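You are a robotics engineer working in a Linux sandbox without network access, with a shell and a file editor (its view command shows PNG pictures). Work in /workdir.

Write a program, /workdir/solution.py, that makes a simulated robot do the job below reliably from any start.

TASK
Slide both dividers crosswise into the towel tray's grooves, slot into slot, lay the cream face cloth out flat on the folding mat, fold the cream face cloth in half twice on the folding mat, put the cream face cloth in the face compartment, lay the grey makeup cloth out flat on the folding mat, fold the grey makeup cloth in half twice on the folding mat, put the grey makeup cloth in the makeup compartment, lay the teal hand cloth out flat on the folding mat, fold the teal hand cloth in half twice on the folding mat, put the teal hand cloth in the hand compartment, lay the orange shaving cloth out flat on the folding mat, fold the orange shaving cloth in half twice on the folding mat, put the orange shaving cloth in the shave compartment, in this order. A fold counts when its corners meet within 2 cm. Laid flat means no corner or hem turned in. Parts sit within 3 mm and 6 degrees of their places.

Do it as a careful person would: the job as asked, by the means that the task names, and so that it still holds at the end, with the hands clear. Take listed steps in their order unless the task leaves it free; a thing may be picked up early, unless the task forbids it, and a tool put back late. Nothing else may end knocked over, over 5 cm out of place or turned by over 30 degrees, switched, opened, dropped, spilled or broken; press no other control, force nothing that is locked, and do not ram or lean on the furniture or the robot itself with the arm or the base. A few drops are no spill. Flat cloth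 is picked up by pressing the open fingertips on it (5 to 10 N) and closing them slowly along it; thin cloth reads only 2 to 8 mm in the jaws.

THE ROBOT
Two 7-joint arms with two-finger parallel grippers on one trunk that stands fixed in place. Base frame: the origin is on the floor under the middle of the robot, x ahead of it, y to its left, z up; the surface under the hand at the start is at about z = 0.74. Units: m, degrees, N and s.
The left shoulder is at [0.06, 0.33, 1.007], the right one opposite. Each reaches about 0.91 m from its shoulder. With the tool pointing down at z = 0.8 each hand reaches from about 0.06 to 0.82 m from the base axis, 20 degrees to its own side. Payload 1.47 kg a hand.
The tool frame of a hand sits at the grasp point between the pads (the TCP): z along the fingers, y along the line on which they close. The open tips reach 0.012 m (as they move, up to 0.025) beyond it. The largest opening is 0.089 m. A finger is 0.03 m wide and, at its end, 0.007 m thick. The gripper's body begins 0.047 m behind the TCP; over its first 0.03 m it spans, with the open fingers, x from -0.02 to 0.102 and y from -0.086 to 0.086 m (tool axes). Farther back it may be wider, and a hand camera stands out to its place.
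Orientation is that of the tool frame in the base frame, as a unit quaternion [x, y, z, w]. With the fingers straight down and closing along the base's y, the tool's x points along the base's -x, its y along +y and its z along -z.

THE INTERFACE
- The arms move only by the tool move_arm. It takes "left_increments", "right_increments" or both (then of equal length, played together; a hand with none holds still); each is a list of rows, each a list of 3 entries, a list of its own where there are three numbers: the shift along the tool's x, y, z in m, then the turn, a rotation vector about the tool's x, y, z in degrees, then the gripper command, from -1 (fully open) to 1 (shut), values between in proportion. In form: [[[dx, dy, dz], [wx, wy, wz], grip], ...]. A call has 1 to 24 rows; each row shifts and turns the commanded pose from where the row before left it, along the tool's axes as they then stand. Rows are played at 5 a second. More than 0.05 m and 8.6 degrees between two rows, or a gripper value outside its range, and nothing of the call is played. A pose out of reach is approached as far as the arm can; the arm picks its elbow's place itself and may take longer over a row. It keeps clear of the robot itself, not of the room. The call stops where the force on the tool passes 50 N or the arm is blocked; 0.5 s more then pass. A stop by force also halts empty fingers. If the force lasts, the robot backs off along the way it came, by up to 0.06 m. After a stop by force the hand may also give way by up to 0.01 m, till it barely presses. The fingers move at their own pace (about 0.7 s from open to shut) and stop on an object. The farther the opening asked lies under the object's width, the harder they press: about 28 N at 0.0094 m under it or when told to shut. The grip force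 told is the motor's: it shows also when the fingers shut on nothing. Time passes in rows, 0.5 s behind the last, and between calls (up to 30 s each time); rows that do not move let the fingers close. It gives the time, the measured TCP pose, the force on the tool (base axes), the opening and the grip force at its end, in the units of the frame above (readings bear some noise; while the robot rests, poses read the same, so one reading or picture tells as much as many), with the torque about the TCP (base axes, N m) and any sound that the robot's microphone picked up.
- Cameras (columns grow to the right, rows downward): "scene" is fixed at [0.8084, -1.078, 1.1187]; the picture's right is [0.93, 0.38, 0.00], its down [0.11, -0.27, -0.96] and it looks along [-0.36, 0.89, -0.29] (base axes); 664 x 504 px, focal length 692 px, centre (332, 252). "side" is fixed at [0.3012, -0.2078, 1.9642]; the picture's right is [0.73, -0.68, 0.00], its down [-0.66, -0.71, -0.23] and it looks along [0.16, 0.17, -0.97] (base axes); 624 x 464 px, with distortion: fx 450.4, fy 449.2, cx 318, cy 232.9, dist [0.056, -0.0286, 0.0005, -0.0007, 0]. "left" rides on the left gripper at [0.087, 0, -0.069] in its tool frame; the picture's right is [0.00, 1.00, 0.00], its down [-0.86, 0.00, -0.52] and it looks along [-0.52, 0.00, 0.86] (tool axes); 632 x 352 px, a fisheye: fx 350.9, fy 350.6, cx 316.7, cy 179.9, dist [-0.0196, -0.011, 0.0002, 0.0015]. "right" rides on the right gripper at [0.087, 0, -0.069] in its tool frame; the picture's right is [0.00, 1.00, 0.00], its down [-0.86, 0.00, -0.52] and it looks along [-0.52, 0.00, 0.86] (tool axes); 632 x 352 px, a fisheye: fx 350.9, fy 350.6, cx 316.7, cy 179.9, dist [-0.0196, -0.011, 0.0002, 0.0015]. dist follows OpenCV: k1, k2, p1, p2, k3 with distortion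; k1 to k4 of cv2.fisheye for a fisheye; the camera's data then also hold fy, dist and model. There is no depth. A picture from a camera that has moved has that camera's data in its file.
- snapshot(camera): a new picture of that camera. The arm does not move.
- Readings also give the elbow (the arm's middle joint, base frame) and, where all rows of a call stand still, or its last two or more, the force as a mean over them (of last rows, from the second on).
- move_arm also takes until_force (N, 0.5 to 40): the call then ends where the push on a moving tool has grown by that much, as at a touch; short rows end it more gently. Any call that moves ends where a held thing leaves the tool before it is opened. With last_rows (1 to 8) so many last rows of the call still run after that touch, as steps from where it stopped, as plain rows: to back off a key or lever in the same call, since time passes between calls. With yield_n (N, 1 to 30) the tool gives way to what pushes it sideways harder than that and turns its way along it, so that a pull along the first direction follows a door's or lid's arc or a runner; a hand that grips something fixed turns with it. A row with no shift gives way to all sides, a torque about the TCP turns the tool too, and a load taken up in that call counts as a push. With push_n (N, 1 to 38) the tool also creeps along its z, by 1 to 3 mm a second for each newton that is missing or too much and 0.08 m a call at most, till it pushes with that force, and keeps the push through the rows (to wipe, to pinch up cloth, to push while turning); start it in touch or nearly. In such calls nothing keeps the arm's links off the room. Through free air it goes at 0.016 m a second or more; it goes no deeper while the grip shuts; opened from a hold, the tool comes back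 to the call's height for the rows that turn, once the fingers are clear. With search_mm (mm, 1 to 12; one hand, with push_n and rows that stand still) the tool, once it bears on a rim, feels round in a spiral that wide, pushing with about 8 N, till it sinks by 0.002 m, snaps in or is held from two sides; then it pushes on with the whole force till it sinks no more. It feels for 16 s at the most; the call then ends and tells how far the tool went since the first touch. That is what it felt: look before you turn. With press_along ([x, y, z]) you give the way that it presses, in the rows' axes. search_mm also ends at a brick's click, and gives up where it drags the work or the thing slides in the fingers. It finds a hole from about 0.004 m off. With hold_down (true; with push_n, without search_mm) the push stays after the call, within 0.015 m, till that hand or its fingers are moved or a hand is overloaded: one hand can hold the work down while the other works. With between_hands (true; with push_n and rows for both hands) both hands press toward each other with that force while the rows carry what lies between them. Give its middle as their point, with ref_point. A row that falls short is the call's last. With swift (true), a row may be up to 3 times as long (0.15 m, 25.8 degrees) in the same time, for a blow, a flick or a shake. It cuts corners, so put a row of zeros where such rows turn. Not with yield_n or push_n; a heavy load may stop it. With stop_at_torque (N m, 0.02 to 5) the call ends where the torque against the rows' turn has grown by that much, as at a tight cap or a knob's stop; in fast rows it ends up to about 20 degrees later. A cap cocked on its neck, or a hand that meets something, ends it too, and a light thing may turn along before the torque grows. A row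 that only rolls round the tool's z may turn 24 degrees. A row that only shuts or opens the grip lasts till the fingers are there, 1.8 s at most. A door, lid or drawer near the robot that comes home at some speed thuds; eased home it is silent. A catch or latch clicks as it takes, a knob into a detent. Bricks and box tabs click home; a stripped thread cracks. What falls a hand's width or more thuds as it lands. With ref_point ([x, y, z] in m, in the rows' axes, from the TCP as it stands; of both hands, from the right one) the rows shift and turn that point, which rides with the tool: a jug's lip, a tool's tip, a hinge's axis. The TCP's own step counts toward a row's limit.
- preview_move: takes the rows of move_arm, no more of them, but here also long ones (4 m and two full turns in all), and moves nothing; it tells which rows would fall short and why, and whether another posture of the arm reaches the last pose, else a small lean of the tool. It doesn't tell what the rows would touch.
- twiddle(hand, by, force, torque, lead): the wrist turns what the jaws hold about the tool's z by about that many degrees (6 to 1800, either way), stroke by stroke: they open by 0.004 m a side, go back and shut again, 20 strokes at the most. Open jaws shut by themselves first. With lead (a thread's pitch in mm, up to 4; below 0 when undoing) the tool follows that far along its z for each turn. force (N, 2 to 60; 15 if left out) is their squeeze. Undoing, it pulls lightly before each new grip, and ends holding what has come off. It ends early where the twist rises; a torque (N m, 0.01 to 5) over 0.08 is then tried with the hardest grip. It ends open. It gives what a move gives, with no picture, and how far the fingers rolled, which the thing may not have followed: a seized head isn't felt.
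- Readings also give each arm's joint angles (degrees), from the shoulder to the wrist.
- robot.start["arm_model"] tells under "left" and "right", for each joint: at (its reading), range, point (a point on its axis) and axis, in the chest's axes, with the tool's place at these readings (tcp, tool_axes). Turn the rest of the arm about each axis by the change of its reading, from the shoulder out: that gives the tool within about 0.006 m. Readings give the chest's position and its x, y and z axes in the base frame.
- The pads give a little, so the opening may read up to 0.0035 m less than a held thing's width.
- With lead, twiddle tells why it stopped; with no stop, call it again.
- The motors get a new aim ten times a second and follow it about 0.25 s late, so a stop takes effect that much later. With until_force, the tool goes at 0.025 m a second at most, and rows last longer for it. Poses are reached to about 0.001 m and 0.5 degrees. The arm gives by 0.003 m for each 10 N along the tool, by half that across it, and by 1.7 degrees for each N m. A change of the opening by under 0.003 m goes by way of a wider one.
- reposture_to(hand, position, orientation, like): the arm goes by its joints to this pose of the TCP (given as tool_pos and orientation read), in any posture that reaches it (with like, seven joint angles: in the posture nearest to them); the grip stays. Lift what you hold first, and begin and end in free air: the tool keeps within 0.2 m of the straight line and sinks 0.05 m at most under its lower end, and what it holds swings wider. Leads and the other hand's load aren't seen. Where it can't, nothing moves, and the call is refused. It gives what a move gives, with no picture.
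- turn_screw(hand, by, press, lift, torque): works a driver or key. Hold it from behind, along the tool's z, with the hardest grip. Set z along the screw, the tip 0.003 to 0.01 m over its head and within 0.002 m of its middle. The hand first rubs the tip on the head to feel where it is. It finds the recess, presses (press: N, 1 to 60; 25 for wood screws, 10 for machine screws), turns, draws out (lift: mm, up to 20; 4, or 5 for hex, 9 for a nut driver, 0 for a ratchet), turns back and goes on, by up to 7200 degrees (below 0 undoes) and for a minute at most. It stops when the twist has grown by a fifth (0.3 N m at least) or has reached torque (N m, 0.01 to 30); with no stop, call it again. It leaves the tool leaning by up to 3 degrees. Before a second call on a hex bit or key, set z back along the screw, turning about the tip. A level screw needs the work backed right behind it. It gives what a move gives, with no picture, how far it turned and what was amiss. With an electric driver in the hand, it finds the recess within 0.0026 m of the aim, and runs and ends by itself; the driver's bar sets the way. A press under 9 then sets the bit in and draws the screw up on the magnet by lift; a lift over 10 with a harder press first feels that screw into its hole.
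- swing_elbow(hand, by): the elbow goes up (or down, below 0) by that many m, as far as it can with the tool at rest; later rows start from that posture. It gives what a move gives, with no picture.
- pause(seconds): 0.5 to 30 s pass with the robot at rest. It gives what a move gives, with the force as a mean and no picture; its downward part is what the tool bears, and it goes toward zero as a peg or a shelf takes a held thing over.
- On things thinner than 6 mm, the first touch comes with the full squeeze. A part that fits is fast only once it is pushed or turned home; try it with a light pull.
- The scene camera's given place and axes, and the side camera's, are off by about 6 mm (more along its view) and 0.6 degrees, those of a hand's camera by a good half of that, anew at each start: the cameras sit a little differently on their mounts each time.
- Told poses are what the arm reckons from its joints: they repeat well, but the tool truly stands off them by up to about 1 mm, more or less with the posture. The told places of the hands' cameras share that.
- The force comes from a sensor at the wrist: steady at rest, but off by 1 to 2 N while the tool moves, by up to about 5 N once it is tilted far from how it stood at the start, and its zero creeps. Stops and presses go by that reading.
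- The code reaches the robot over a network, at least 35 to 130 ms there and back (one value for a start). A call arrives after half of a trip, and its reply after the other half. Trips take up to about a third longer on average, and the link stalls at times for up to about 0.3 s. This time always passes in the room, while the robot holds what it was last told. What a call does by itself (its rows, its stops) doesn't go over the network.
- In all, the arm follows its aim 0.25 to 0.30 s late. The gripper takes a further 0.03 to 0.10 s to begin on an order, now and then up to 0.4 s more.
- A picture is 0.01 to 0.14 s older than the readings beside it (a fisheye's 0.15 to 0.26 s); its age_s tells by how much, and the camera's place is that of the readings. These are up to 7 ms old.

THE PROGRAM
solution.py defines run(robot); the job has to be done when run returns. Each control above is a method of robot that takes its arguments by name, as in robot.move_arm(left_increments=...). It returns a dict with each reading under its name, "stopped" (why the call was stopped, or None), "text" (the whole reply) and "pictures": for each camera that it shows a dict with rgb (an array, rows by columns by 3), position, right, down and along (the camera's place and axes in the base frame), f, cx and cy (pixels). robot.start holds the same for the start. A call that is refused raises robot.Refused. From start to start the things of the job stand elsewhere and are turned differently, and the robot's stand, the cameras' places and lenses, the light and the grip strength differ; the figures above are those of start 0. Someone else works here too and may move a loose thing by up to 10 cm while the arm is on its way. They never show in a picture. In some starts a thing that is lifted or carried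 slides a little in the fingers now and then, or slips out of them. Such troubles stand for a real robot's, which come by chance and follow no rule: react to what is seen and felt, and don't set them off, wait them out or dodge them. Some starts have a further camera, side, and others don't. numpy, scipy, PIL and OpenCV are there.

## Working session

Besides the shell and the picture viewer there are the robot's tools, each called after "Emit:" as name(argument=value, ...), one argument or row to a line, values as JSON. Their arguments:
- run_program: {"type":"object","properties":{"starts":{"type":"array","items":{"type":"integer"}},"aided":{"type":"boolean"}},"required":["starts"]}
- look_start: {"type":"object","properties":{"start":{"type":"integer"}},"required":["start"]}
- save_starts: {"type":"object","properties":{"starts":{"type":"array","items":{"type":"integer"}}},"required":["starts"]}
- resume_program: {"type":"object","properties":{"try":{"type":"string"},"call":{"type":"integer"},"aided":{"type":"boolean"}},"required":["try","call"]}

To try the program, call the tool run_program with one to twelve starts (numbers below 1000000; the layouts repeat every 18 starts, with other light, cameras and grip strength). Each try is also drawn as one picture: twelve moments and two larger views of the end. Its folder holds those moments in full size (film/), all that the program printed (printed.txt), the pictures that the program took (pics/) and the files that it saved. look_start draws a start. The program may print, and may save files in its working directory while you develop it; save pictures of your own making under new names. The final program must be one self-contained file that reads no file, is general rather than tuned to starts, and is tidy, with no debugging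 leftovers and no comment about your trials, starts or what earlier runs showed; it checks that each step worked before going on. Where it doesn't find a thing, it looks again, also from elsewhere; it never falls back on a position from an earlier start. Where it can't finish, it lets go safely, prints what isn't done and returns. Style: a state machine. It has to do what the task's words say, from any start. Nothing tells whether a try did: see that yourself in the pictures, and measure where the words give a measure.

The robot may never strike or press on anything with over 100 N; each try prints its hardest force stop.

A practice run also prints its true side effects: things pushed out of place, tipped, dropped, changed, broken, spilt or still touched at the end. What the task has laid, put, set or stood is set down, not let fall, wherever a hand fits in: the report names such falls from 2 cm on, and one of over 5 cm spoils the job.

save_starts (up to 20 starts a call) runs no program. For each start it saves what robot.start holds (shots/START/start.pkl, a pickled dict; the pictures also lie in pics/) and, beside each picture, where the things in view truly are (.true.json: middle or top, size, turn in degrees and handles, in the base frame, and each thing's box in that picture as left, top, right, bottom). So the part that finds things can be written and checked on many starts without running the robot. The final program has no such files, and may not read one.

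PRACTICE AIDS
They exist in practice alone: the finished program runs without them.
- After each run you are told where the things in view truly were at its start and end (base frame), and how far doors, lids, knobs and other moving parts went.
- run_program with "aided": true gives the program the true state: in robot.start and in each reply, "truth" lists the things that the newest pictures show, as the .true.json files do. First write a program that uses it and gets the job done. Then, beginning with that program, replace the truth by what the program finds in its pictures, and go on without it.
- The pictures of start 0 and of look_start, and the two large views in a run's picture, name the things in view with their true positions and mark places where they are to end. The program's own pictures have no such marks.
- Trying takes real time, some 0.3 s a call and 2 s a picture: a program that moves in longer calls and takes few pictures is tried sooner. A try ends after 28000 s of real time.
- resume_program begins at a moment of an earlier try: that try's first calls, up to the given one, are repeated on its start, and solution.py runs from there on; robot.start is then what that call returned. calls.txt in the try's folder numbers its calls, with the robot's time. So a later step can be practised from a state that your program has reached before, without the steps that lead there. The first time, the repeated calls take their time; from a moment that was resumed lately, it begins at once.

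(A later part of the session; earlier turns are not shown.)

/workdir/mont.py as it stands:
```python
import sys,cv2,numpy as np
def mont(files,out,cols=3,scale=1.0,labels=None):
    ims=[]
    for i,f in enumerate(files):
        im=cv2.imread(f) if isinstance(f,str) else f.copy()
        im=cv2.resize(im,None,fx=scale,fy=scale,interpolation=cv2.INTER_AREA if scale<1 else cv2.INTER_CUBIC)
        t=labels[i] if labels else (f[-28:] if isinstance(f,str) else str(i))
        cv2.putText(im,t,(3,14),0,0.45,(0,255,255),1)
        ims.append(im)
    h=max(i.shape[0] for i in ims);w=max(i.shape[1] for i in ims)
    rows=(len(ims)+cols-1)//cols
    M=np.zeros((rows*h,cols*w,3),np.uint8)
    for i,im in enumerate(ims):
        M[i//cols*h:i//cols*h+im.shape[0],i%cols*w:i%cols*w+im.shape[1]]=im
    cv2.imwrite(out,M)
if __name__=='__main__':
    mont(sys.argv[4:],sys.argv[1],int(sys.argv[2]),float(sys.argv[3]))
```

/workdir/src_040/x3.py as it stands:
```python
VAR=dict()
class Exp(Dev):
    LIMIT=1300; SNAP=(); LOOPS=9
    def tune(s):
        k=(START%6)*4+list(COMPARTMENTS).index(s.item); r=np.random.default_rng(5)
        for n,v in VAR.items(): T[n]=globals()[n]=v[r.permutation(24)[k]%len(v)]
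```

```bash
cd /workdir && sed -n 420,800p src/g_job.py
```

```text
    # ------------------------------------------------------------ laying out

    def intruder(self, depth):
        """The colour and outline of another cloth that reaches so deep onto the mat, or None."""
        for colour in self.todo[1:] if self.tries(State.CLEAR_MAT) < 12 else ():
            cloth = self.eyes.cloth(colour, self.mat_views, self.mat.centre)
            if cloth and self.mat.outside(cloth.points).min() < -depth:
                return colour, cloth
        return None

    def clear_mat(self):
        """Lifts the tip of another cloth off the mat, over its far or its left edge."""
        self.measure_mat()
        intruder = self.intruder(0.007 if self.tries(State.CLEAR_MAT) < 3 else 0.016)
        if not intruder:
            return State.FIND_CLOTH
        colour, cloth = intruder
        tip, (x, y) = cloth.points[self.mat.outside(cloth.points).argmin()], self.mat.local(cloth.centre)
        axis, hand = int(y - 0.035 > x), "left" if self.mat.local(tip)[1] > -0.05 else "right"
        way = self.mat.axes[axis] * (self.mat.half[axis] + 0.02 - self.mat.local(tip)[axis])
        near = cloth.points[np.linalg.norm(cloth.points - tip, axis=1) < 0.05].mean(0)
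        place = tip + 0.03 * unit(near - tip)
        self.step_aside(other(hand))
        with suppress(Interrupted):
            self.pinch(**{hand: pose(place, MAT_Z, self.arms[hand].azimuth(place, heading(way), 180), 0.04)})
            held = self.hands.at[hand]
            self.hands.move({hand: shifted(held, way / 2, np.linalg.norm(way) / 2), "step": 0.02},
                            {hand: shifted(held, way, 0.015), "step": 0.02})
        self.let_go([hand], np.zeros(2), width=0.04)
        self.places[colour] = cloth.centre + way / 2
        return State.CLEAR_MAT

    def find_cloth(self):
        """Looks down on the cloth where it was last seen, or else searches the table for it."""
        for shift in LOOK_SHIFTS:
            for height in (0.98, 1.02, 1.08):
                place = self.places[self.item]
                if place is None:
                    break
                hand = "left" if self.mat.local(place)[1] > 0 else "right"
                views = self.eyes.look(hand, **{hand: self.arms[hand].overhead(place, height),
                                                other(hand): self.aside(other(hand))})
                if self.see_cloth(views, place):
                    return State.DRAW_OUT
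            self.note_cloths(self.look_at_table(shift))
        raise Trouble(f"the {self.item} cloth isn't in sight")

    def see_cloth(self, views, place, *window):
        """Notes the cloth's outline and place; tells whether all that lies on the table is in sight."""
        self.cloth = self.eyes.cloth(self.item, views, place, *window)
        self.places[self.item] = self.cloth and self.cloth.centre
        return bool(self.cloth) and (self.eyes.table.outside(self.cloth.cut.reshape(-1, 2)) < -0.002).sum() < 60

    def draw_out(self):
        """Picks the cloth up by its plainest corner and trails it over the mat."""
        def worth(choice):
            corner, hand = choice
            lean = np.linalg.norm(self.arms[hand].lean(corner.tip))
            return (corner.merit - 0.012 * lean - (lean > 32) - (self.tray.outside(corner.tip) < 0.035)
                    - 0.003 * np.linalg.norm(self.trail_poses(hand, 0)[0][4:6])
                    + 0.02 * SIDE[hand] * np.sign(self.mat.local(corner.tip)[1]))

        if self.tray.outside(self.cloth.centre) < 0:
            return State.FISH_OUT
        corners = self.cloth.corners() or [Corner(self.cloth.points, self.cloth.points[:, 0].argmax())]
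        choices = sorted(((c, hand) for c in corners for hand in HANDS), key=worth, reverse=True)[:3]
        corner, hand = choices[self.misses // 2 % len(choices)]
        arm, place = self.arms[hand], corner.tip + 0.036 * corner.inward
        lean = arm.lean(place)
        az = arm.outward(place) if np.linalg.norm(lean) > 4 else arm.azimuth(place, heading(corner.inward), 180)
        self.note("corner", hand, corner.tip, round(corner.merit, 2), lean)
        return self.pull(hand, pose(place, self.ground(place), az, 0.05, lean), corner.inward)

    def fish_out(self):
        """Feels for a cloth that lies askew in the tray, where it is farthest from the walls, and takes it out."""
        inner = self.cloth.centre + 0.6 * (self.cloth.points - self.cloth.centre)
        room = np.minimum(np.abs(self.tray.outside(inner)), np.abs(self.tray.local(inner)).min(1))
        over = pose(inner[room.argmax()], CLEAR_Z, self.tray.yaw + 90 * (self.tries(State.FISH_OUT) % 2), 0.04)
        self.hands.travel(right=over)
        self.hands.move(dict(right=changed(over, z=FLOOR_Z), step=0.005), until_force=4)
        return self.pull("right", self.hands.at["right"], unit(self.cloth.centre - over[:2]))

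    def pull(self, hand, grip, inward):
        """Pinches the cloth near a corner, lifts it till it hangs free, and trails it over the mat."""
        arm, centre, az = self.arms[hand], self.cloth.centre, grip[3]
        self.step_aside(other(hand))
        self.pinch(**{hand: grip})
        way = (((grip[:2] + centre) / 2, 0.95), (centre + 0.4 * (self.mat.centre - centre), 1.12))
        if self.tray.outside(centre) < 0.05:
            way = (way[0], (centre, 1.15), (self.mat.at(0, -0.14), 1.15))
        self.hands.carry(*[{hand: pose(xy, z, az, 0, arm.lean(xy, z))} for xy, z in way])
        self.trail(hand, az + self.mat.yaw - 90 * SIDE[hand] - heading(inward))
        return State.OPEN_UP

    def ground(self, xy):
        return MAT_Z if self.mat.outside(xy) < 0.01 else TABLE_Z

    def trail_poses(self, hand, az):
        arm = self.arms[hand]
        way = [(self.mat.at(0.0, 0.04 + SIDE[hand] * y), MAT_Z + z)
               for y, z in ((-0.18, 0.375), (0.08, 0.06), (0.195, 0.03))]
        az = arm.outward(way[1][0]) + np.clip(wrap(az - arm.outward(way[1][0])), -135, 135)
        return [pose(xy, z, az, 0, arm.lean(xy, z)) for xy, z in way]

    def trail(self, hand, az):
        """Draws the hanging cloth down along the mat toward the hand's own side; its lowest corner trails behind."""
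        first, *rest = self.trail_poses(hand, az)
        self.hands.carry({hand: first}, swift=True)
        self.hands.carry(*[{hand: p, "step": 0.04} for p in rest])
        self.places[self.item], self.spreads = self.mat.at(0, 0.04), 0

    def open_up(self):
        """The free hand takes the hem near the trailing corner; laid down by both, the cloth shows a whole edge."""
        holder = next(hand for hand in HANDS if self.hands.at[hand][6] == 0)
        hand, held = other(holder), self.hands.at[holder][:2]
        side = SIDE[hand]
        views = self.eyes.look(hand, **{hand: pose(held + 0.35 * side * self.mat.axes[1], 0.98, 90 * side, FULL_OPEN,
                                                   (0, 8 * side))})
        self.see_cloth(views, self.mat.centre)
        corners = [c for c in self.cloth.corners() if distance(c.tip, held) > 0.24] if self.cloth else []
        if not corners:
            self.let_go([holder], -side * self.mat.axes[1], sweep=0.01)
            return State.INSPECT
        corner = max(corners, key=lambda c: distance(c.tip, held) + 0.03 * c.merit)
        way = 1 if corner.on_length > corner.back_length else -1
        before, hem, after = np.take(self.cloth.points, corner.index + way * np.array([60, 72, 84]), 0, mode="wrap")
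        place = hem + 0.018 * way * left_of(unit(after - before))
        self.note("hem", corner.tip, round(corner.angle), corner.on_length, corner.back_length, round(distance(corner.tip, held), 3))
        az = 90 * side + wrap(heading(place - held) - 90 * side)
        self.pinch(**{hand: pose(place, self.ground(place), self.within_wrist(hand, place, az), 0.045)})
        self.lay_down(distance(place, held) - 0.005, 0.23)
        return State.INSPECT

    def within_wrist(self, hand, place, az):
        """The azimuth, or its opposite where the wrist can't turn so far."""
        turn = az - self.arms[hand].outward(place)
        return az if abs(turn) < 165 else az - 180 * np.sign(turn)

    def measure_mat(self, *viewpoint):
        self.mat_views, before = self.look_at_mat(*viewpoint), self.mat.centre
        if self.eyes.update("mat", self.mat_views) and distance(before, self.mat.centre) > 0.02:
            self.mat_views = self.look_at_mat(*viewpoint)

    def inspect(self):
        """Decides whether the cloth lies flat on the mat, can be spread by one edge, or has to be drawn out anew."""
        self.measure_mat()
        if not self.see_cloth(self.mat_views, self.mat.centre):
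            return State.FIND_CLOTH
        if self.intruder(0.02):
            return State.CLEAR_MAT
        corners, stray = self.cloth.quadrangle()
        corners = np.roll(corners, -int(self.mat.local(corners).sum(1).argmax()), 0)
        sides = np.linalg.norm(corners - np.roll(corners, -1, 0), axis=1)
        yaw = heading(corners[0] - corners[2] + left_of(corners[3] - corners[1])) - 45
        self.note("rect", self.mat.local(corners).round(3).tolist(), sides.round(3), round(stray, 4), round(self.cloth.area, 4), yaw)
        self.corners = np.array([self.cloth.farthest(direction(yaw + turn)) + 0.002 * direction(yaw + 90 * np.sign(turn))
                                 for turn in (45, 135, -135, -45)])
        self.frame = Slab(self.corners[1], yaw, (0, 0), MAT_Z)
        placed = (self.mat.outside(self.corners) < (-0.009, -0.011, -0.004, -0.009)).all()
        if placed and stray < 0.0105 and np.abs(sides - CLOTH_SIDE).max() < 0.012:
            return State.FOLD_ONCE
        if not placed and self.cloth.area > 0.975 * CLOTH_SIDE ** 2 and self.spreads >= 3 and self.slides < 2:
            return State.SLIDE
        self.pair = self.best_edge()
        doubled = self.spreads >= 2 and self.cloth.area < 0.75 * CLOTH_SIDE ** 2
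        return State.SPREAD if self.pair and not doubled and self.misses < 2 else State.DRAW_OUT

    def best_edge(self):
        """The two corners, in counter-clockwise order, that most likely have one whole hem between them."""
        best, corners = (0.12, None), self.cloth.corners()
        for a in corners:
            for b in corners:
                hem, chord = self.cloth.stretch(a.index, b.index), distance(a.tip, b.tip)
                if 0.215 < chord < CLOTH_SIDE + 0.012 and len(hem) < 290:
                    worth = (np.sqrt((a.merit + 0.03) * (b.merit + 0.03)) * np.exp(-((chord - CLOTH_SIDE) / 0.035) ** 2)
                             * (1 - 0.8 * self.mat.local((a.tip + b.tip) / 2)[0]))
                    if worth > best[0] and min(self.tray.outside(a.tip), self.tray.outside(b.tip)) > 0.02:
                        best = worth, (a, b)
        self.note("edge", round(best[0], 2), best[1] and [c.tip for c in best[1]])
        return best[1]

    def spread(self):
        """Takes two neighbouring corners and lays the cloth down flat."""
        (a, b), inset = self.pair, 0.028
        self.spreads, self.slides = self.spreads + 1, 0
        grips = [(a.tip + inset * a.on + 0.012 * left_of(a.on), -a.on),
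                 (b.tip + inset * b.back - 0.012 * left_of(b.back), -b.back)]
        grips = dict(zip(HANDS, sorted(grips, key=lambda grip: -grip[0][1])))
        poses = {}
        for hand, (place, outward) in grips.items():
            az = self.within_wrist(hand, place, 90 * SIDE[hand] + wrap(heading(outward) - 90 * SIDE[hand]))
            poses[hand] = pose(place, self.ground(place), az, 0.032, self.arms[hand].lean(place))
        self.pinch(**poses)
        self.lay_down(max(distance(grips["left"][0], grips["right"][0]), CLOTH_SIDE - 0.008 - 2 * inset), 0.238)
        return State.INSPECT

    def slide(self):
        """Moves the flat cloth to the middle of the mat under the spread fingertips of both hands."""
        lying = self.mat.placed(*self.corners.mean(0), self.frame.yaw)
        leading = np.copysign(0.055, lying.local(self.mat.centre)[0])
        first, last = ({hand: pose(frame.at(leading, 0.095 * side), MAT_Z + 0.008, frame.yaw + 90 * side, 0.08)
                        for hand, side in SIDE.items()} for frame in (lying, self.mat))
        self.slides += 1
        if self.hands.travel(**first):
            self.hands.move(dict(first, rows=4), dict(last, rows=4, step=0.006), last, push_n=3)
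        return State.INSPECT

    # ------------------------------------------------------------ folding and stowing

    def fold_over(self, ends, layers):
        """Carries the held hem over in an arch to the given places, lets it go there and smooths it out."""
        first = {hand: self.hands.at[hand] for hand in ends}
        ways = {hand: ends[hand] - first[hand][:2] for hand in ends}
        way = np.mean(list(ways.values()), 0)
        top = 0.425 * np.linalg.norm(way)
        self.hands.carry(*[dict({hand: shifted(p, ways[hand] * share, z, lean=p[4:6] * (1 - share))
                                 for hand, p in first.items()}, step=0.025)
                           for share, z in ((0.4, top), (0.6, top), (1.0, 0.004 * layers))])
        self.note("held")
        self.let_go(ends, unit(way), 0.045, 0.0)
        self.note("free")
        self.smooth({hand: end - 0.05 * unit(way) for hand, end in ends.items()}, unit(way), layers)

    def smooth(self, pins, outward, layers, stroke=0.07, clearance=0.0045):
        """Pins the layers with one fingertip, so that they can't shift, and strokes the hem flat with the other."""
        def opening(width, z=0.0, **pace):
            lean = outward * np.degrees(np.arcsin(clearance / (width + 0.007)))
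            return dict({hand: pose(pin + outward * width / 2, MAT_Z + 0.0029 * layers + clearance / 2 + z,
                                    self.hands.at[hand][3], width, lean) for hand, pin in pins.items()}, **pace)

        self.hands.move(opening(0.01, 0.05, rows=2), opening(0.01, 0.015, rows=2), opening(0.01, rows=2), opening(0.01),
                        *map(opening, np.linspace(0.01, stroke, 8)), opening(stroke, rows=2),
                        opening(stroke, 0.015), opening(stroke, 0.06))

    def see_folded(self, size, z):
        """Looks closely at the folded cloth; tells whether its outline fills the place that the fold should leave."""
        self.measure_mat(-0.135, 0.19)
        self.see_cloth(self.mat_views, self.mat.centre, 0.2, z)
        if not self.cloth:
            return False
        local = self.frame.local(self.cloth.points)
        misfit = np.r_[local.min(0), local.max(0)] - (0, -size[1], size[0], 0)
        self.note("box", misfit, self.cloth.area)
        return np.abs(misfit).max() < 0.035

    def fold_once(self):
        """Both hands bring the far corners onto the near ones.

        They end a little to the left, since the second fold will shift the two layers against each other."""
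        far_left, near_left, near_right, far_right = self.corners
        ahead, left = self.frame.axes
        edges, ends = {}, {}
        for hand, far, near in (("left", far_left, near_left), ("right", far_right, near_right)):
            inset = -0.035 * SIDE[hand] * left
            edges[hand] = self.cloth.border(far + inset, ahead), self.frame.yaw + 90 * SIDE[hand]
            ends[hand] = self.cloth.border(near + inset, -ahead) + HALF_OVERHANG[hand] * ahead + HALF_LEAD * left
        if not self.scoop(edges, -ahead, HALF_DEPTH, 0.003, 0.002):
            return State.INSPECT
        self.fold_over(ends, 2)
        self.note("f1")
        return State.CHECK_HALF

    def check_half(self):
        """Measures how far the upper corners lie from the lower ones."""
        ahead, left = self.frame.axes
        if not self.see_folded((CLOTH_SIDE / 2, CLOTH_SIDE), MAT_Z + 0.005):
            return State.FIND_CLOTH
        self.tops = [top_corner(view, self.cloth.farthest(side * left - ahead), (ahead, -side * left), MAT_Z + 0.011)
                     for view, side in zip(self.mat_views, SIDE.values())]
        if any(top is None for top in self.tops):
            return State.DRAW_OUT
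        gaps = (self.tops - self.corners[1:3]) @ self.frame.axes.T
        self.note("gaps", gaps.round(4).tolist())
        self.handle = "left", self.tops[0], MAT_Z + 0.006
        return self.judged(np.linalg.norm(gaps, axis=1).max(), State.FOLD_AGAIN)

    def judged(self, gap, onward):
        """The next state for a fold whose corners lie this far apart."""
        self.gaps[self.item] = gap
        return onward if gap < CORNER_GAP or self.tries(State.UNFOLD) >= REFOLDS else State.UNFOLD

    def fold_again(self):
        """The right hand brings the right end, both layers, onto the left end."""
        far_left, near_left, near_right, far_right = self.corners
        skew = (self.tops[0] - near_left - self.tops[1] + near_right) @ self.frame.axes[0]
        edge = near_right + 0.06 * unit(far_right - near_right)
        goal = near_left + (0.06 + skew / 2 + QUARTER_LEAD) * unit(far_left - near_left)
        way = unit(goal - edge)
        if not self.scoop({"right": (edge, heading(way) - 90)}, way, QUARTER_DEPTH, 0.007, 0.005):
            return State.CHECK_HALF
        self.fold_over({"right": goal - QUARTER_OVERHANG * way}, 4)
        self.note("f2")
        return State.CHECK_QUARTER

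    def check_quarter(self):
        """Measures how far apart the four corners lie; the two covered ones are known from before."""
        near_left, (ahead, left) = self.corners[1], self.frame.axes
        if not self.see_folded((CLOTH_SIDE / 2, CLOTH_SIDE / 2), MAT_Z + 0.014):
            return State.FIND_CLOTH
        tips = self.cloth.tips(self.frame.yaw)
        top = top_corner(self.mat_views[0], tips[0], (ahead, -left), MAT_Z + 0.023)
        if top is None:
            return State.DRAW_OUT
        self.handle = "left", top, MAT_Z + 0.018
        self.note("packet", self.frame.local([self.tops[0], top, *tips]).round(4).tolist(), extent([near_left, self.tops[0], top, *tips]))
        return self.judged(extent([near_left, self.tops[0], top, *tips]), State.STOW)

    def unfold(self):
        """Takes a cloth whose corners don't meet by its top layer, to lay it out anew."""
        hand, corner, z = self.handle
        inward = direction(self.mat.yaw - 45)
        return self.pull(hand, pose(corner + 0.04 * inward, z, self.mat.yaw + 90, 0.04), inward)

    def compartment(self, colour):
        middle = self.tray.at(self.quarters[COMPARTMENTS[colour]] * (self.tray.half / 2 - 0.0028))
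        return Slab(middle, self.tray.yaw, self.tray.half / 2 - 0.006, FLOOR_Z)

    def stow(self):
        """Takes the folded cloth by all its layers and trails it in over the far wall, which keeps the layers taut."""
        def over(way, z, lean=0.0, **pace):
            return dict(right=pose(place + way * direction(yaw), FLOOR_Z + z, yaw + 87, 0, -lean * direction(yaw)), **pace)

        hands, ahead = self.hands, self.frame.axes[0]
        self.look_at_tray(60, left=self.aside("left"))
        edge = self.cloth.border(self.frame.at(0, -0.06), -ahead)
        if distance(edge, self.arms["left"].shoulder) < 0.27:
            hands.reposture("left", self.aside("left"), swing=48)  # turns the left shoulder away from the right wrist
        depth = STOW_DEPTH + np.clip(-self.frame.local(edge)[0], 0.001, 0.009)
        if not self.scoop({"right": (edge, self.frame.yaw + 90)}, ahead, depth, 0.0095, 0.0122):
            return State.CHECK_QUARTER
        held, yaw = hands.at["right"], wrap(self.tray.yaw, 90)
        place = Slab(self.compartment(self.item).centre, yaw, (0, 0), 0).at(self.frame.local(held[:2]) + (-0.057, 0.055))
        hands.carry(*[dict(right=shifted(held, way * ahead, z), step=0.025)
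                      for way, z in ((0.014, 0.036), (0.06, 0.09), (0.06, 0.17))], over(0.125, 0.17, step=0.04))
        self.note("hang")
        hands.carry(*[over(*stage, step=0.02)
                      for stage in ((0.125, 0.10), (0.05, 0.07), (0.02, 0.05, STOW_LEAN / 2), (0, 0.026, STOW_LEAN))])
        self.note("held")
        self.let_go(["right"], -direction(yaw), 0.055, 0.0)
        self.note("laid")
        return State.CHECK_STOWED

    def lies_inside(self, colour, view):
        """The outline of a cloth that lies wholly within its compartment, or None."""
        room = self.compartment(colour)
        cloth = self.eyes.cloth(colour, [view], room.centre, 0.16, RIM_Z - 0.005)
        self.note("inside", cloth and (room.outside(cloth.points).max(), cloth.area))
        return cloth if cloth and room.outside(cloth.points).max() < 0.004 and cloth.area > 0.012 else None

    def check_stowed(self):
        """Sees that the cloth lies in its compartment and that its corners still meet."""
        self.cloth, yaw = self.lies_inside(self.item, self.look_at_tray(60)), wrap(self.tray.yaw, 90)
        self.places[self.item] = self.compartment(self.item).centre
        if not self.cloth:
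            return State.FIND_CLOTH
        corner = self.cloth.farthest(direction(yaw + 135))
        view, = self.eyes.look("right", right=camera_pose(corner + 0.015 * direction(yaw + 135), FLOOR_Z + 0.24, 90, 14))
        near = self.eyes.cloth(self.item, [view], corner, 0.14, FLOOR_Z + 0.012)
        tips = (near or self.cloth).steps(yaw)
        top = top_corner(view, tips[0], (direction(yaw), direction(yaw - 90)), FLOOR_Z + 0.022)
        self.handle = "right", corner if top is None else top, FLOOR_Z + 0.018
        seen = Slab(self.handle[1], yaw, (0, 0), 0).local(tips)
        covered = (seen[:, 0].min(), -0.002), (0, seen[:, 1].max())
        self.note("tray", top is not None and (tips - top).round(4).tolist(), extent([(0, 0), *seen, *covered]))
        return self.judged(extent([(0, 0), *seen, *covered]), State.NEXT_ITEM)

    def review(self):
        """Looks over the filled tray and tells what is amiss."""
        view = self.look_at_tray(0)
        faults = [f"the {colour} cloth isn't inside its compartment" for colour in COMPARTMENTS
                  if not self.lies_inside(colour, view)]
        faults += [f"the {colour} cloth's corners lie {1000 * gap:.0f} mm apart" for colour, gap in self.gaps.items()
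                   if gap >= CORNER_GAP]
        print("Not done: " + "; ".join(faults) if faults else "Done: the dividers sit and the four cloths are stowed.")
        return State.DONE


def run(robot):
    Job(robot).run()
```

```bash
cd /workdir && cat tr.sh sq.sh tx.sh b.sh src/q.py src/dev.py src/x1.py src/x3.py src/x4.py; ls runs | tail -20; ./tr.sh 043_start3180 'dip|down|level|long|seat|sits' | head -80
```

```text
#!/bin/sh
for d in /workdir/runs/$1*; do echo "== ${d##*/}"; grep -E "^@|^   \.|stopped|reach|REFUSED|Error" $d/trace.txt | grep -E "${2:-.}" | grep -v "as much as was asked" | sed 's/array//g; s/  */ /g; s/ trayyaw-90.0//' | cut -c1-${3:-230}; done
#!/bin/sh
cd /workdir; ./seq.sh $1 | sed 's/ NI//g; s/FO CH FA CQ STO CS/OK/g; s/CM FC DO OU INS/~/g; s/ SPR INS/ s/g; s/TD ID SD/ok/g; s/== ..._start//'
grep -HoE "^#[0-9]+ .*(would meet [a-z' ]*|leant on[a-z0-9N, ]*|blocked[a-z (]*|passed its limit[a-z0-9 ]*|hand out of reach)" runs/$1*/trace.txt | sed -E 's/runs\/(...)_start(....)\/trace.txt:(#[0-9]+).*(would meet.*|leant on.*|blocked.*|passed its.*|hand out of reach)/\2 \3 \4/' | head -20
#!/bin/sh
# tx.sh RUNDIR from to
awk -v a=$2 -v b=$3 '/^[#@]/{n=substr($1,2)+0} n>=a&&n<=b' /workdir/runs/$1/trace.txt | grep -v " snap " | sed "s/array//g; s/  */ /g; s/{'stopped in.*//; s/ w=[0-9]*//; s/ g[0-9.]*//g" | cut -c1-${4:-330}
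#!/bin/sh
cd /workdir; if [ -n "$1" ]; then cat src/[a-z]_*.py src/dev.py src/q.py src/$1.py > solution.py; else cat src/[a-z]_*.py | sed -e '/^ *self\.note(/d' -e '/^    def note(self/,+2d' > solution.py; fi; python lint.py
np.set_printoptions(precision=4,suppress=True,linewidth=200,legacy='1.25')
import traceback
DATA=[]; T={}
class Dev(Job):
    SNAP=('held','scoop','free','f1','f2','laid'); LIMIT=900; LOOPS=4
    def true(s):
        S=s.robot
        t=S.truth(s.item) if s.todo else None
        if not t: return ''
        if s.item in DIVIDERS:
            tr=S.truth('face compartment'); return f"{((np.array(t['centre'])-tr['top']-[.0905,-.0855,.0225])*1e3).round(1)} yaw{t['yaw']} tilt{t['tilt']} trayyaw{tr['yaw']}"
        c=np.array(t['own_corners']); m=np.array(S.truth('folding mat')['top']); d=np.sort([distance(c[i],c[j]) for i in range(4) for j in range(i)])
        return f"{((c-m)*1e3).round().astype(int).tolist()} open{t['lies_open']} top{round((t['top_z']-.743)*1e3)} d{(d*1e3).round().astype(int).tolist()}".replace(', ',',')
    def rec(s,tag,*a):
        t=s.robot.truth(s.item) if s.todo else None
        if t and 'own_corners' in t:
            DATA.append(dict(item=s.item,tag=tag,a=a,call=len(s.robot.log)-1,t=s.robot.now,c=np.array(t['own_corners'])-s.robot.truth('folding mat')['top'],top=t['top_z']-.743,open=t['lies_open'],T=dict(T),seen=None if s.corners is None else s.mat.local(s.corners),mid=t['centre'],comp=s.robot.truth(COMPARTMENTS[s.item]+' comp')['top']))
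            pickle.dump(DATA,open('data.pkl','wb'))
    def note(s,*a):
        s.rec(*a)
        s.robot.say('   .',*[round(x,4) if isinstance(x,float) else x for x in a],'|',s.true() if a[0] not in ('rect','edge','box','inside','held','free','f1','f2','laid','hang','scoop','pinch') else '')
        if s.SNAP and a[0] in s.SNAP: s.robot.snapshot(camera='right' if a[0]!='hang' else 'scene')
    def tune(s): pass
    def step(s,state):
        S=s.robot; item=s.todo[0] if s.todo else ''
        if state is State.FIND_CLOTH and not s.tries(state): s.tune()
        if S.now>s.LIMIT or os.path.exists('/workdir/STOP'): raise Trouble('dev limit')
        if item in COMPARTMENTS and max(s.tries(State.DRAW_OUT),s.tries(State.SPREAD)-3,s.tries(State.FOLD_ONCE)+2)>s.LOOPS and state is State.INSPECT: raise Trouble('dev loops')
        if item in DIVIDERS and s.tries(state)>8: raise Trouble('dev loops')
        n=super().step(state)
        keep=s.todo; s.todo=[item] if item else []; s.rec(state.name,n.name); S.say(f'@{len(S.log)-1} t={S.now:.0f}',item,state.name,'->',n.name,s.true()); s.todo=keep
        if state is State.SURVEY:
            save_eyes(s.eyes); t=S.truth('folding mat')
            if t and len(s.eyes.slabs)>1: S.say('   . cal',*[(((s.eyes.slabs[n].centre-t['top'][:2]-o)*1e3).round(1),round(s.eyes.slabs[n].yaw,2)) for n,o in (('mat',0),('tray',[.065,-.39]))])
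        return n
def run(robot):
    cv2.setNumThreads(1)
    S = Spy(robot)
    try: Exp(S).run()
    except Exception: S.say(traceback.format_exc()); print('CRASH',traceback.format_exc()[-400:])
    finally: S.dump()
def restore(s,run):
    d=pickle.load(open(f'/workdir/runs/{run}/eyes.pkl','rb')); E=s.eyes; E.white,E.mount=d['white'],d['mount']; E.slabs={k:Slab(*v) for k,v in d['slabs'].items()}; E.mark_table()
    s.quarters={'face':np.array([-1,1]),'makeup':np.array([-1,-1]),'hand':np.array([1,1]),'shave':np.array([1,-1])}
import time, os, pickle, re
START = int(re.findall(r'start(\d+)', os.getcwd())[-1]) if 'start' in os.getcwd() else 0
class Spy:
    def __init__(s, robot):
        s.r = robot; s.start = robot.start; s.Refused = robot.Refused; s.log = [('start', {}, robot.start)]; s.t0 = time.time()
        s.f = open('trace.txt', 'w'); s.T = {}; s.note(robot.start); s.now = robot.start.get('time', 0)
        if 'arm_model' not in s.start:
            s.start = dict(s.start); s.start.update(robot.pause(seconds=0.5)); s.start['arm_model'] = pickle.load(open('/workdir/shots/0/start.pkl', 'rb'))['arm_model']
    def note(s, r):
        for t in r.get('truth') or []: s.T[t['name']] = t
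    def truth(s, name):
        for k, t in s.T.items():
            if name in k: return t
    def say(s, *a):
        print(*a, file=s.f, flush=True)
    def __getattr__(s, name):
        def f(**kw):
            t = time.time()
            try: r = getattr(s.r, name)(**kw)
            except s.r.Refused as e:
                s.say('REFUSED', name, e); raise
            s.log.append((name, kw, r)); s.note(r); s.now = r.get('time', s.now)
            hs = [h for h in ('left', 'right') if h + '_increments' in kw or kw.get('hand') == h]
            ex = {k: v for k, v in r.items() if not k.startswith(('left_', 'right_', 'chest')) and k not in ('stopped', 'text', 'time', 'truth', 'pictures', 'taken') and 'joints allow' not in k}
            s.say(f"#{len(s.log)-1} {name[:4]} t={s.now} w={time.time()-t:.0f}", *[f"{k[:1] if 'incr' in k else k}={len(v) if 'incr' in k else v}" for k, v in kw.items() if k not in ('position','orientation','like')],
                  *[f"{h[0].upper()}{r[h+'_tool_pos']} F{r[h+'_force']} w{r[h+'_grip_width']} g{r[h+'_finger_force']}".replace(', ', ',') for h in hs if h+'_tool_pos' in r], (r.get('stopped') or '')[:90], ex or '')
            return r
        return f
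    def dump(s):
        pickle.dump(s.log, open('log.pkl', 'wb')); print('wall', round(time.time() - s.t0), 'began', time.strftime('%H:%M:%S', time.gmtime(s.t0)))
def save_eyes(E):
    pickle.dump(dict(white=E.white,mount=E.mount,slabs={k:(s.centre,s.yaw,s.half,s.z) for k,s in E.slabs.items()}),open('eyes.pkl','wb'))
class Exp(Dev):
    LIMIT=300
    def __init__(s,r): super().__init__(r); s.todo=s.todo[:3]
VAR=dict()
class Exp(Dev):
    LIMIT=2000; SNAP=(); LOOPS=12
    def tune(s):
        k=(START%6)*4+list(COMPARTMENTS).index(s.item); r=np.random.default_rng(5)
        for n,v in VAR.items(): T[n]=globals()[n]=v[r.permutation(24)[k]%len(v)]
class Exp(Dev):
    LIMIT=500; SNAP=()
    def run(s):
        restore(s,f'024_start{START}'); s.todo=['short' if START==3109 else 'long']; state=State.RECOVER
        while state is not State.NEXT_ITEM: state=s.step(state)
041_start3172
041_start3173
042_start4002
042_start4003
042_start4004
042_start4005
042_start4006
042_start4007
043_start3174
043_start3175
043_start3176
043_start3177
043_start3178
043_start3179
043_start3180
043_start3181
043_start3182
043_start3183
043_start3184
043_start3185
== 043_start3180
 . dip True [ 0.05 0.04 -0.09] | [-1.5 1.5 34.5] yaw-89.0 tilt4
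 . level [-1.3 0.3 -0.3] [-0.01 0.05 -0.05] | [ 2.5 0.5 19.5] yaw-89.0 tilt0 trayyaw-89.0
 . down 0.0013 [-0.2 -0.2 0. ] | [ 1.5 0.5 -0.5] yaw-89.0 tilt0 trayyaw-89.0
 . seat [0.0011 0.0007] | [ 1.5 0.5 -0.5] yaw-89.0 tilt0 trayyaw-89.0
 . sits [0.2928 0.3106] [0 0] | [ 1.5 0.5 -0.5] yaw-89.0 tilt0 trayyaw-89.0
@50 t=85 long TAKE_DIVIDER -> INSERT_DIVIDER [254.5 -25.5 74.5] yaw-89.0 tilt0 trayyaw-89.0
 . dip True [ 0.04 -0.15 0.07] | [ 2.5 4.5 37.5] yaw2.0 tilt1 trayyaw-89.0
 . level [-0.2 -1.2 0.3] [-0.01 0.09 0.01] | [ 0.5 3.5 23.5] yaw1.0 tilt4
 . down 0.0211 [-0.5 -0.4 0.7] | [-0.5 4.5 22.5] yaw2.0 tilt4
@55 t=101 long INSERT_DIVIDER -> REGRIP_DIVIDER [-0.5 4.5 22.5] yaw2.0 tilt4
@60 t=116 long REGRIP_DIVIDER -> TAKE_DIVIDER [-41.5 424.5 -2.5] yaw-89.0 tilt0
@70 t=133 long TAKE_DIVIDER -> INSERT_DIVIDER [-43.5 424.5 74.5] yaw-89.0 tilt0
 . dip True [-0.02 -0.25 0. ] | [ 2.5 4.5 36.5] yaw1.0 tilt1
@74 t=147 long INSERT_DIVIDER -> REGRIP_DIVIDER [ 2.5 4.5 36.5] yaw1.0 tilt1
@79 t=163 long REGRIP_DIVIDER -> TAKE_DIVIDER [-45.5 422.5 -2.5] yaw-90.0 tilt0
@89 t=180 long TAKE_DIVIDER -> INSERT_DIVIDER [-45.5 421.5 74.5] yaw-89.0 tilt0
 . dip True [ 0.03 -0.16 0.06] | [ 2.5 5.5 37.5] yaw1.0 tilt1
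 . level [-4.2 -0.2 2.3] [0.03 0.29 0. ] | [ 2.5 5.5 34.5] yaw1.0 tilt0
 . down 0.0365 [-2.1 -0.2 -0.4] | [ 2.5 5.5 35.5] yaw1.0 tilt0
@95 t=196 long INSERT_DIVIDER -> REGRIP_DIVIDER [ 2.5 5.5 35.5] yaw1.0 tilt0
@100 t=211 long REGRIP_DIVIDER -> TAKE_DIVIDER [-43.5 423.5 -2.5] yaw-89.0 tilt0
@110 t=228 long TAKE_DIVIDER -> INSERT_DIVIDER [-44.5 423.5 73.5] yaw-89.0 tilt0
 . dip True [-0.02 -0.21 0.09] | [ 2.5 2.5 36.5] yaw2.0 tilt1
@114 t=242 long INSERT_DIVIDER -> REGRIP_DIVIDER [ 2.5 2.5 36.5] yaw2.0 tilt1
@119 t=257 long REGRIP_DIVIDER -> TAKE_DIVIDER [-48.5 424.5 -2.5] yaw-89.0 tilt0
@132 t=279 long TAKE_DIVIDER -> INSERT_DIVIDER [-49.5 424.5 74.5] yaw-89.0 tilt0
 . dip True [-0.04 -0.24 0.06] | [ 2.5 3.5 35.5] yaw2.0 tilt0
@136 t=293 long INSERT_DIVIDER -> REGRIP_DIVIDER [ 2.5 3.5 35.5] yaw2.0 tilt0
@141 t=309 long REGRIP_DIVIDER -> TAKE_DIVIDER [-48.5 422.5 -2.5] yaw-89.0 tilt0
@151 t=326 long TAKE_DIVIDER -> REGRIP_DIVIDER [-49.5 420.5 74.5] yaw-89.0 tilt1
@155 t=334 long REGRIP_DIVIDER -> TAKE_DIVIDER [-48.5 420.5 -2.5] yaw-89.0 tilt0
@165 t=351 long TAKE_DIVIDER -> INSERT_DIVIDER [-49.5 420.5 74.5] yaw-89.0 tilt1
 . dip True [-0.01 -0.27 -0.02] | [ 2.5 2.5 36.5] yaw1.0 tilt1
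@169 t=365 long INSERT_DIVIDER -> REGRIP_DIVIDER [ 2.5 2.5 36.5] yaw1.0 tilt1
@174 t=381 long REGRIP_DIVIDER -> TAKE_DIVIDER [-48.5 424.5 -2.5] yaw-89.0 tilt0
@184 t=397 long TAKE_DIVIDER -> INSERT_DIVIDER [-50.5 423.5 74.5] yaw-89.0 tilt0
 . dip True [-0.08 -0.28 -0.05] | [ 8.5 2.5 37.5] yaw1.0 tilt1
@188 t=411 long INSERT_DIVIDER -> REGRIP_DIVIDER [ 8.5 2.5 37.5] yaw1.0 tilt1
@193 t=427 long REGRIP_DIVIDER -> TAKE_DIVIDER [-46.5 421.5 -2.5] yaw-89.0 tilt0
@203 t=444 long TAKE_DIVIDER -> INSERT_DIVIDER [-47.5 421.5 74.5] yaw-89.0 tilt0
 . dip False [ 0. -0.1 0.02] | [ 9.5 -1.5 44.5] yaw1.0 tilt3
@207 t=457 long INSERT_DIVIDER -> REGRIP_DIVIDER [ 9.5 -1.5 44.5] yaw1.0 tilt3
@212 t=472 long REGRIP_DIVIDER -> TAKE_DIVIDER [-46.5 419.5 -2.5] yaw-89.0 tilt0
```

```bash
cd /workdir && ./tx.sh 043_start3180 0 76 260; cat lib.py; cat inhand.py
```

```text
#1 repo t=4.0 hand=left L[0.4941,0.2701,1.1802] F[0.2,0.1,-0.1] w0.0889 
#2 repo t=7.4 hand=right R[0.4944,-0.3298,1.1809] F[0.1,0.1,0.0] w0.0889 
#3 move t=8.7 l=3 r=3 swift=True L[0.4941,0.2702,1.1802] F[-0.1,0.0,-0.2] w0.0889 R[0.4944,-0.3301,1.1807] F[-0.1,0.1,-0.1] w0.0889 
#6 move t=11.8 l=8 r=8 swift=True L[0.4119,0.1746,1.091] F[0.2,0.1,-0.2] w0.0889 R[0.4106,-0.0714,1.0905] F[0.2,-0.1,0.0] w0.0889 
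#9 move t=15.0 l=12 r=12 swift=True L[0.4038,0.0969,1.0104] F[-0.1,0.2,-0.1] w0.0889 R[0.4773,-0.3085,1.0506] F[0.1,-0.1,-0.2] w0.0889 
#12 move t=17.9 l=11 r=11 swift=True L[0.478,-0.0295,1.0112] F[0.1,0.0,0.1] w0.0889 R[0.4531,-0.3332,1.0504] F[-0.1,0.0,0.0] w0.0889 
#14 move t=20.2 r=8 swift=True R[0.4786,-0.3592,1.0513] F[0.1,0.1,0.1] w0.0889 
#16 move t=22.1 r=6 swift=True R[0.4986,-0.3471,1.0503] F[0.1,-0.1,-0.1] w0.0889 
@17 t=22 short SURVEY -> TAKE_DIVIDER [215.5 -29.5 -1.5] yaw-90.0 tilt0 trayyaw-90.0
 . cal (([-1. , 2.3]), 0.27) (([1.3, 2.1]), 0.34)
#18 move t=29.1 l=15 r=15 swift=True L[0.4817,-0.0332,1.0113] F[0.2,0.0,0.0] w0.0889 R[0.4816,-0.3131,1.0519] F[0.2,-0.3,-0.1] w0.0889 
#21 move t=31.6 r=8 swift=True R[0.6736,-0.365,0.9396] F[-0.1,0.1,0.0] w0.0889 
#23 move t=33.9 r=8 swift=True R[0.696,-0.3686,0.8552] F[0.1,-0.1,0.1] w0.0187 
#24 move t=37.1 r=13 until_force=5 R[0.6958,-0.3681,0.7924] F[0.2,0.2,0.1] w0.0187 
#25 move t=38.5 r=2 R[0.6956,-0.3684,0.7925] F[-0.3,0.1,0.0] w0.005 
#26 move t=40.1 r=5 R[0.6951,-0.3694,0.8689] F[0.2,-0.1,-0.8] w0.0047 
@26 t=40 short TAKE_DIVIDER -> INSERT_DIVIDER [214.5 -30.5 75.5] yaw-90.0 tilt0 trayyaw-90.0
#27 move t=42.2 l=7 r=7 L[0.4816,-0.0334,1.0113] F[0.1,0.2,-0.2] w0.0889 R[0.4801,-0.3401,0.862] F[0.2,0.0,-0.7] w0.0047 
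#29 move t=47.3 r=22 until_force=7 R[0.4793,-0.339,0.8285] F[-0.2,0.0,-0.8] w0.005 
 . dip True [ 0.05 0.04 -0.09] | [-1.5 1.5 34.5] yaw-89.0 tilt4 trayyaw-90.0
#30 move t=51.9 r=20 until_force=12 R[0.479,-0.3426,0.8128] F[-1.3,0.3,-0.3] w0.005 
 . level [-1.3 0.3 -0.3] [-0.01 0.05 -0.05] | [ 2.5 0.5 19.5] yaw-89.0 tilt0 trayyaw-89.0
#31 move t=53.8 r=5 until_force=8 R[0.48,-0.3424,0.7939] F[-0.2,-0.2,0.0] w0.005 stopped in row 5 (right hand): the force on the tool changed by as much as was asked; the 
 . down 0.0013 [-0.2 -0.2 0. ] | [ 1.5 0.5 -0.5] yaw-89.0 tilt0 trayyaw-89.0
#32 move t=54.8 r=1 R[0.48,-0.3423,0.7939] F[0.3,0.0,0.0] w0.0202 
@32 t=55 short INSERT_DIVIDER -> SEAT_DIVIDER [ 1.5 0.5 -0.5] yaw-89.0 tilt0 trayyaw-89.0
#33 move t=56.6 r=6 R[0.4809,-0.4522,0.8486] F[0.6,0.0,-0.3] w0.0 
#34 move t=60.3 r=17 until_force=6 R[0.4812,-0.4531,0.8144] F[0.2,-0.3,0.6] w0.0 stopped in row 15 (right hand): the force on the tool changed by as much as was asked; the 
#35 move t=62.3 r=7 R[0.4789,-0.2315,0.8483] F[0.5,-0.4,0.0] w0.0 
#36 move t=66.0 r=17 until_force=6 R[0.4794,-0.2323,0.814] F[0.4,-0.3,0.7] w0.0 stopped in row 16 (right hand): the force on the tool changed by as much as was asked; the 
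 . seat [0.0011 0.0007] | [ 1.5 0.5 -0.5] yaw-89.0 tilt0 trayyaw-89.0
#37 move t=68.4 r=9 swift=True R[0.4552,-0.3373,1.0509] F[0.0,-0.2,-0.2] w0.0889 
 . sits [0.2928 0.3106] [0 0] | [ 1.5 0.5 -0.5] yaw-89.0 tilt0 trayyaw-89.0
@38 t=68 short SEAT_DIVIDER -> NEXT_ITEM [ 1.5 0.5 -0.5] yaw-89.0 tilt0 trayyaw-89.0
@38 t=68 short NEXT_ITEM -> TAKE_DIVIDER [ 1.5 0.5 -0.5] yaw-89.0 tilt0 trayyaw-89.0
#39 move t=69.7 l=3 r=3 swift=True L[0.4786,-0.0363,1.0113] F[0.1,0.0,-0.2] w0.0889 R[0.4544,-0.3406,1.0508] F[0.0,0.0,-0.2] w0.0889 
#42 move t=71.8 r=6 swift=True R[0.6736,-0.3647,0.9403] F[0.0,-0.2,0.1] w0.0889 
#43 move t=72.6 r=1 R[0.6735,-0.3647,0.9403] F[0.0,-0.1,0.0] w0.0889 
#44 repo t=75.8 hand=right R[0.6739,-0.3651,0.94] F[0.2,0.0,-0.1] w0.0889 
#45 move t=76.6 r=1 R[0.6738,-0.3652,0.9399] F[0.3,0.0,-0.3] w0.0889 
#47 move t=78.9 r=8 swift=True R[0.7356,-0.3439,0.856] F[0.1,-0.2,0.2] w0.0191 
#48 move t=82.1 r=13 until_force=5 R[0.7339,-0.3437,0.793] F[0.2,-0.1,-0.2] w0.0191 
#49 move t=83.5 r=2 R[0.7345,-0.3438,0.7933] F[2.8,-0.2,-0.2] w0.005 
#50 move t=85.1 r=5 R[0.7334,-0.3439,0.8688] F[0.2,-0.5,-1.4] w0.0047 
@50 t=85 long TAKE_DIVIDER -> INSERT_DIVIDER [254.5 -25.5 74.5] yaw-89.0 tilt0 trayyaw-89.0
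#51 move t=89.7 l=20 r=20 L[0.4787,-0.0362,1.0113] F[0.0,-0.1,-0.1] w0.0889 R[0.4556,-0.3405,0.8655] F[0.0,-0.1,-0.5] w0.0047 
#53 move t=94.9 r=22 until_force=7 R[0.4565,-0.3407,0.8317] F[-2.5,0.1,1.1] w0.005 
 . dip True [ 0.04 -0.15 0.07] | [ 2.5 4.5 37.5] yaw2.0 tilt1 trayyaw-89.0
#54 move t=99.7 r=21 until_force=12 R[0.4604,-0.3404,0.8153] F[-0.2,-1.2,0.3] w0.0047 
 . level [-0.2 -1.2 0.3] [-0.01 0.09 0.01] | [ 0.5 3.5 23.5] yaw1.0 tilt4 trayyaw-90.0
#55 move t=100.8 r=5 until_force=8 R[0.4602,-0.3402,0.8137] F[-0.5,-0.4,0.7] w0.0047 stopped in row 3 (right hand): the force on the tool changed by as much as was asked; the 
 . down 0.0211 [-0.5 -0.4 0.7] | [-0.5 4.5 22.5] yaw2.0 tilt4 trayyaw-90.0
@55 t=101 long INSERT_DIVIDER -> REGRIP_DIVIDER [-0.5 4.5 22.5] yaw2.0 tilt4 trayyaw-90.0
#56 move t=102.2 r=4 R[0.4602,-0.3399,0.87] F[0.5,-0.2,-0.7] w0.0047 
#57 move t=104.8 l=10 swift=True L[0.4312,0.4728,1.0423] F[-0.2,-0.1,0.0] w0.0889 
#58 move t=110.2 r=24 R[0.444,0.1084,0.8335] F[0.5,0.1,-0.5] w0.0047 
#59 move t=113.1 r=13 until_force=8 R[0.4446,0.1079,0.7909] F[0.3,-0.3,0.7] w0.0047 stopped in row 12 (right hand): the force on the tool changed by as much as was asked; the 
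#60 move t=116.3 r=10 R[0.4445,0.1087,0.8548] F[0.4,0.0,-0.4] w0.0191 
@60 t=116 long REGRIP_DIVIDER -> TAKE_DIVIDER [-41.5 424.5 -2.5] yaw-89.0 tilt0 trayyaw-90.0
#61 move t=119.1 l=11 r=11 swift=True L[0.4782,-0.0361,1.0099] F[0.0,0.2,-0.2] w0.0889 R[0.4548,-0.3386,1.054] F[0.2,0.2,-0.2] w0.0889 
#64 move t=122.0 l=10 swift=True L[0.4335,0.4727,1.043] F[-0.5,0.0,-0.1] w0.0889 
#65 move t=124.3 r=9 swift=True R[0.3981,0.0832,0.9412] F[0.1,-0.1,0.2] w0.0889 
#67 move t=126.7 r=8 swift=True R[0.4446,0.1088,0.8551] F[0.1,0.0,0.1] w0.0187 
#68 move t=130.0 r=13 until_force=5 R[0.4422,0.1094,0.7927] F[0.2,0.0,0.0] w0.0187 
#69 move t=131.4 r=2 R[0.4424,0.1094,0.7926] F[-0.6,-1.0,2.2] w0.0047 
#70 move t=133.0 r=5 R[0.4429,0.1091,0.8687] F[0.1,0.2,-0.9] w0.0047 
@70 t=133 long TAKE_DIVIDER -> INSERT_DIVIDER [-43.5 424.5 74.5] yaw-89.0 tilt0 trayyaw-90.0
#71 move t=138.4 l=24 r=24 L[0.4401,0.3881,1.0371] F[-0.2,0.0,-0.3] w0.0889 R[0.4647,-0.3408,0.8658] F[0.2,0.0,-0.5] w0.0047 
#72 move t=141.8 l=10 r=10 L[0.4774,-0.0358,1.0096] F[0.0,-0.1,-0.2] w0.0889 R[0.4648,-0.3408,0.8654] F[0.3,0.0,-0.7] w0.0047 
#74 move t=146.9 r=22 until_force=7 R[0.4659,-0.3402,0.8317] F[-1.4,-0.6,1.0] w0.0047 
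 . dip True [-0.02 -0.25 0. ] | [ 2.5 4.5 36.5] yaw1.0 tilt1 trayyaw-90.0
@74 t=147 long INSERT_DIVIDER -> REGRIP_DIVIDER [ 2.5 4.5 36.5] yaw1.0 tilt1 trayyaw-90.0
#75 move t=148.2 r=3 R[0.4665,-0.3398,0.8689] F[0.3,-0.2,-0.9] w0.0047 
#76 move t=151.6 l=10 swift=True L[0.4323,0.4719,1.042] F[0.0,0.0,-0.4] w0.0889 
import glob,pickle,json
exec(''.join(open(f).read() for f in sorted(glob.glob('/workdir/src/[a-z]_*.py'))))
from mont import mont
def truth(s):
    T={}
    for f in glob.glob(f'/workdir/shots/{s%18}/pics/*.true.json'):
        for t in json.load(open(f))['things']: T[t['name']]=t
    return T
def load(r): return pickle.load(open(f'/workdir/runs/{r}/log.pkl','rb'))
def u8(a): return np.nan_to_num(a).clip(0,255).astype(np.uint8)[...,::-1].copy()
np.set_printoptions(precision=3,suppress=True,linewidth=200)
class Replay:
    """Eyes on a logged run"""
    def __init__(s,run):
        s.L=load(run); s.start=s.L[0][2]; s.H=Hands(s); s.E=Eyes(s,s.H)
        try: d=pickle.load(open(f'/workdir/runs/{run}/eyes.pkl','rb')); s.E.white,s.E.mount=d['white'],d['mount']; s.E.slabs={k:Slab(*v) for k,v in d['slabs'].items()}
        except FileNotFoundError: pass
    def snapshot(s,camera): return s.L[s.i][2]
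    def view(s,i):
        s.i=i; s.H.reading=[r for n,k,r in s.L[:i+1] if 'left_tool_pos' in r][-1]
        return s.E.snap(list(s.L[i][2]['pictures'])[0])
    def truth(s,i,name):
        for n,k,r in s.L[i::-1]:
            for t in r.get('truth') or []:
                if name in t['name']: return t
def show(rgb): return u8(rgb*170)
PAL=np.array([[200,200,200],[90,60,40],[40,120,160],[170,240,250],[140,120,120],[130,140,20],[20,90,230],[20,70,90],[0,0,120],[255,0,255],[0,255,0]],np.uint8)
def lab(rgb):
    o=np.zeros(rgb.shape,np.uint8)
    for i,n in enumerate(TONES): o[shows(rgb,n)]=PAL[i]
    return o
def cache(*tags,f='cache.pkl'):
    out=[]
    for o in pickle.load(open('/workdir/'+f,'rb')):
        if o['tag'] in tags:
            vs=[]
            for d in o['views']: v=View.__new__(View); v.__dict__=d; vs.append(v)
            out.append(dict(o,views=vs))
    return out
from lib import *
import sys
for d in sorted(glob.glob(f'runs/{sys.argv[1]}*')):
    R=Replay(d[5:]); print(d)
    for i,(n,k,r) in enumerate(R.L):
        if n=='move_arm' and .003<r['right_grip_width']<.0055 and r['right_tool_pos'][1]<R.E.slabs['tray'].centre[1]+.1:
            for nm in DIVIDERS:
                t=R.truth(i,nm); o=Rotation.from_quat(r['right_orientation']).inv().apply(np.array(t['centre'])-r['right_tool_pos'])
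                if abs(o[1])<.005 and abs(o[2])<.05: print(' ',i,r['time'],nm,(o*1e3).round(1),t['tilt'],t['foot_top_z'],[x for x in k if 'incr' not in x],'S' if r['stopped'] else '',r['right_ft_torque'])
```

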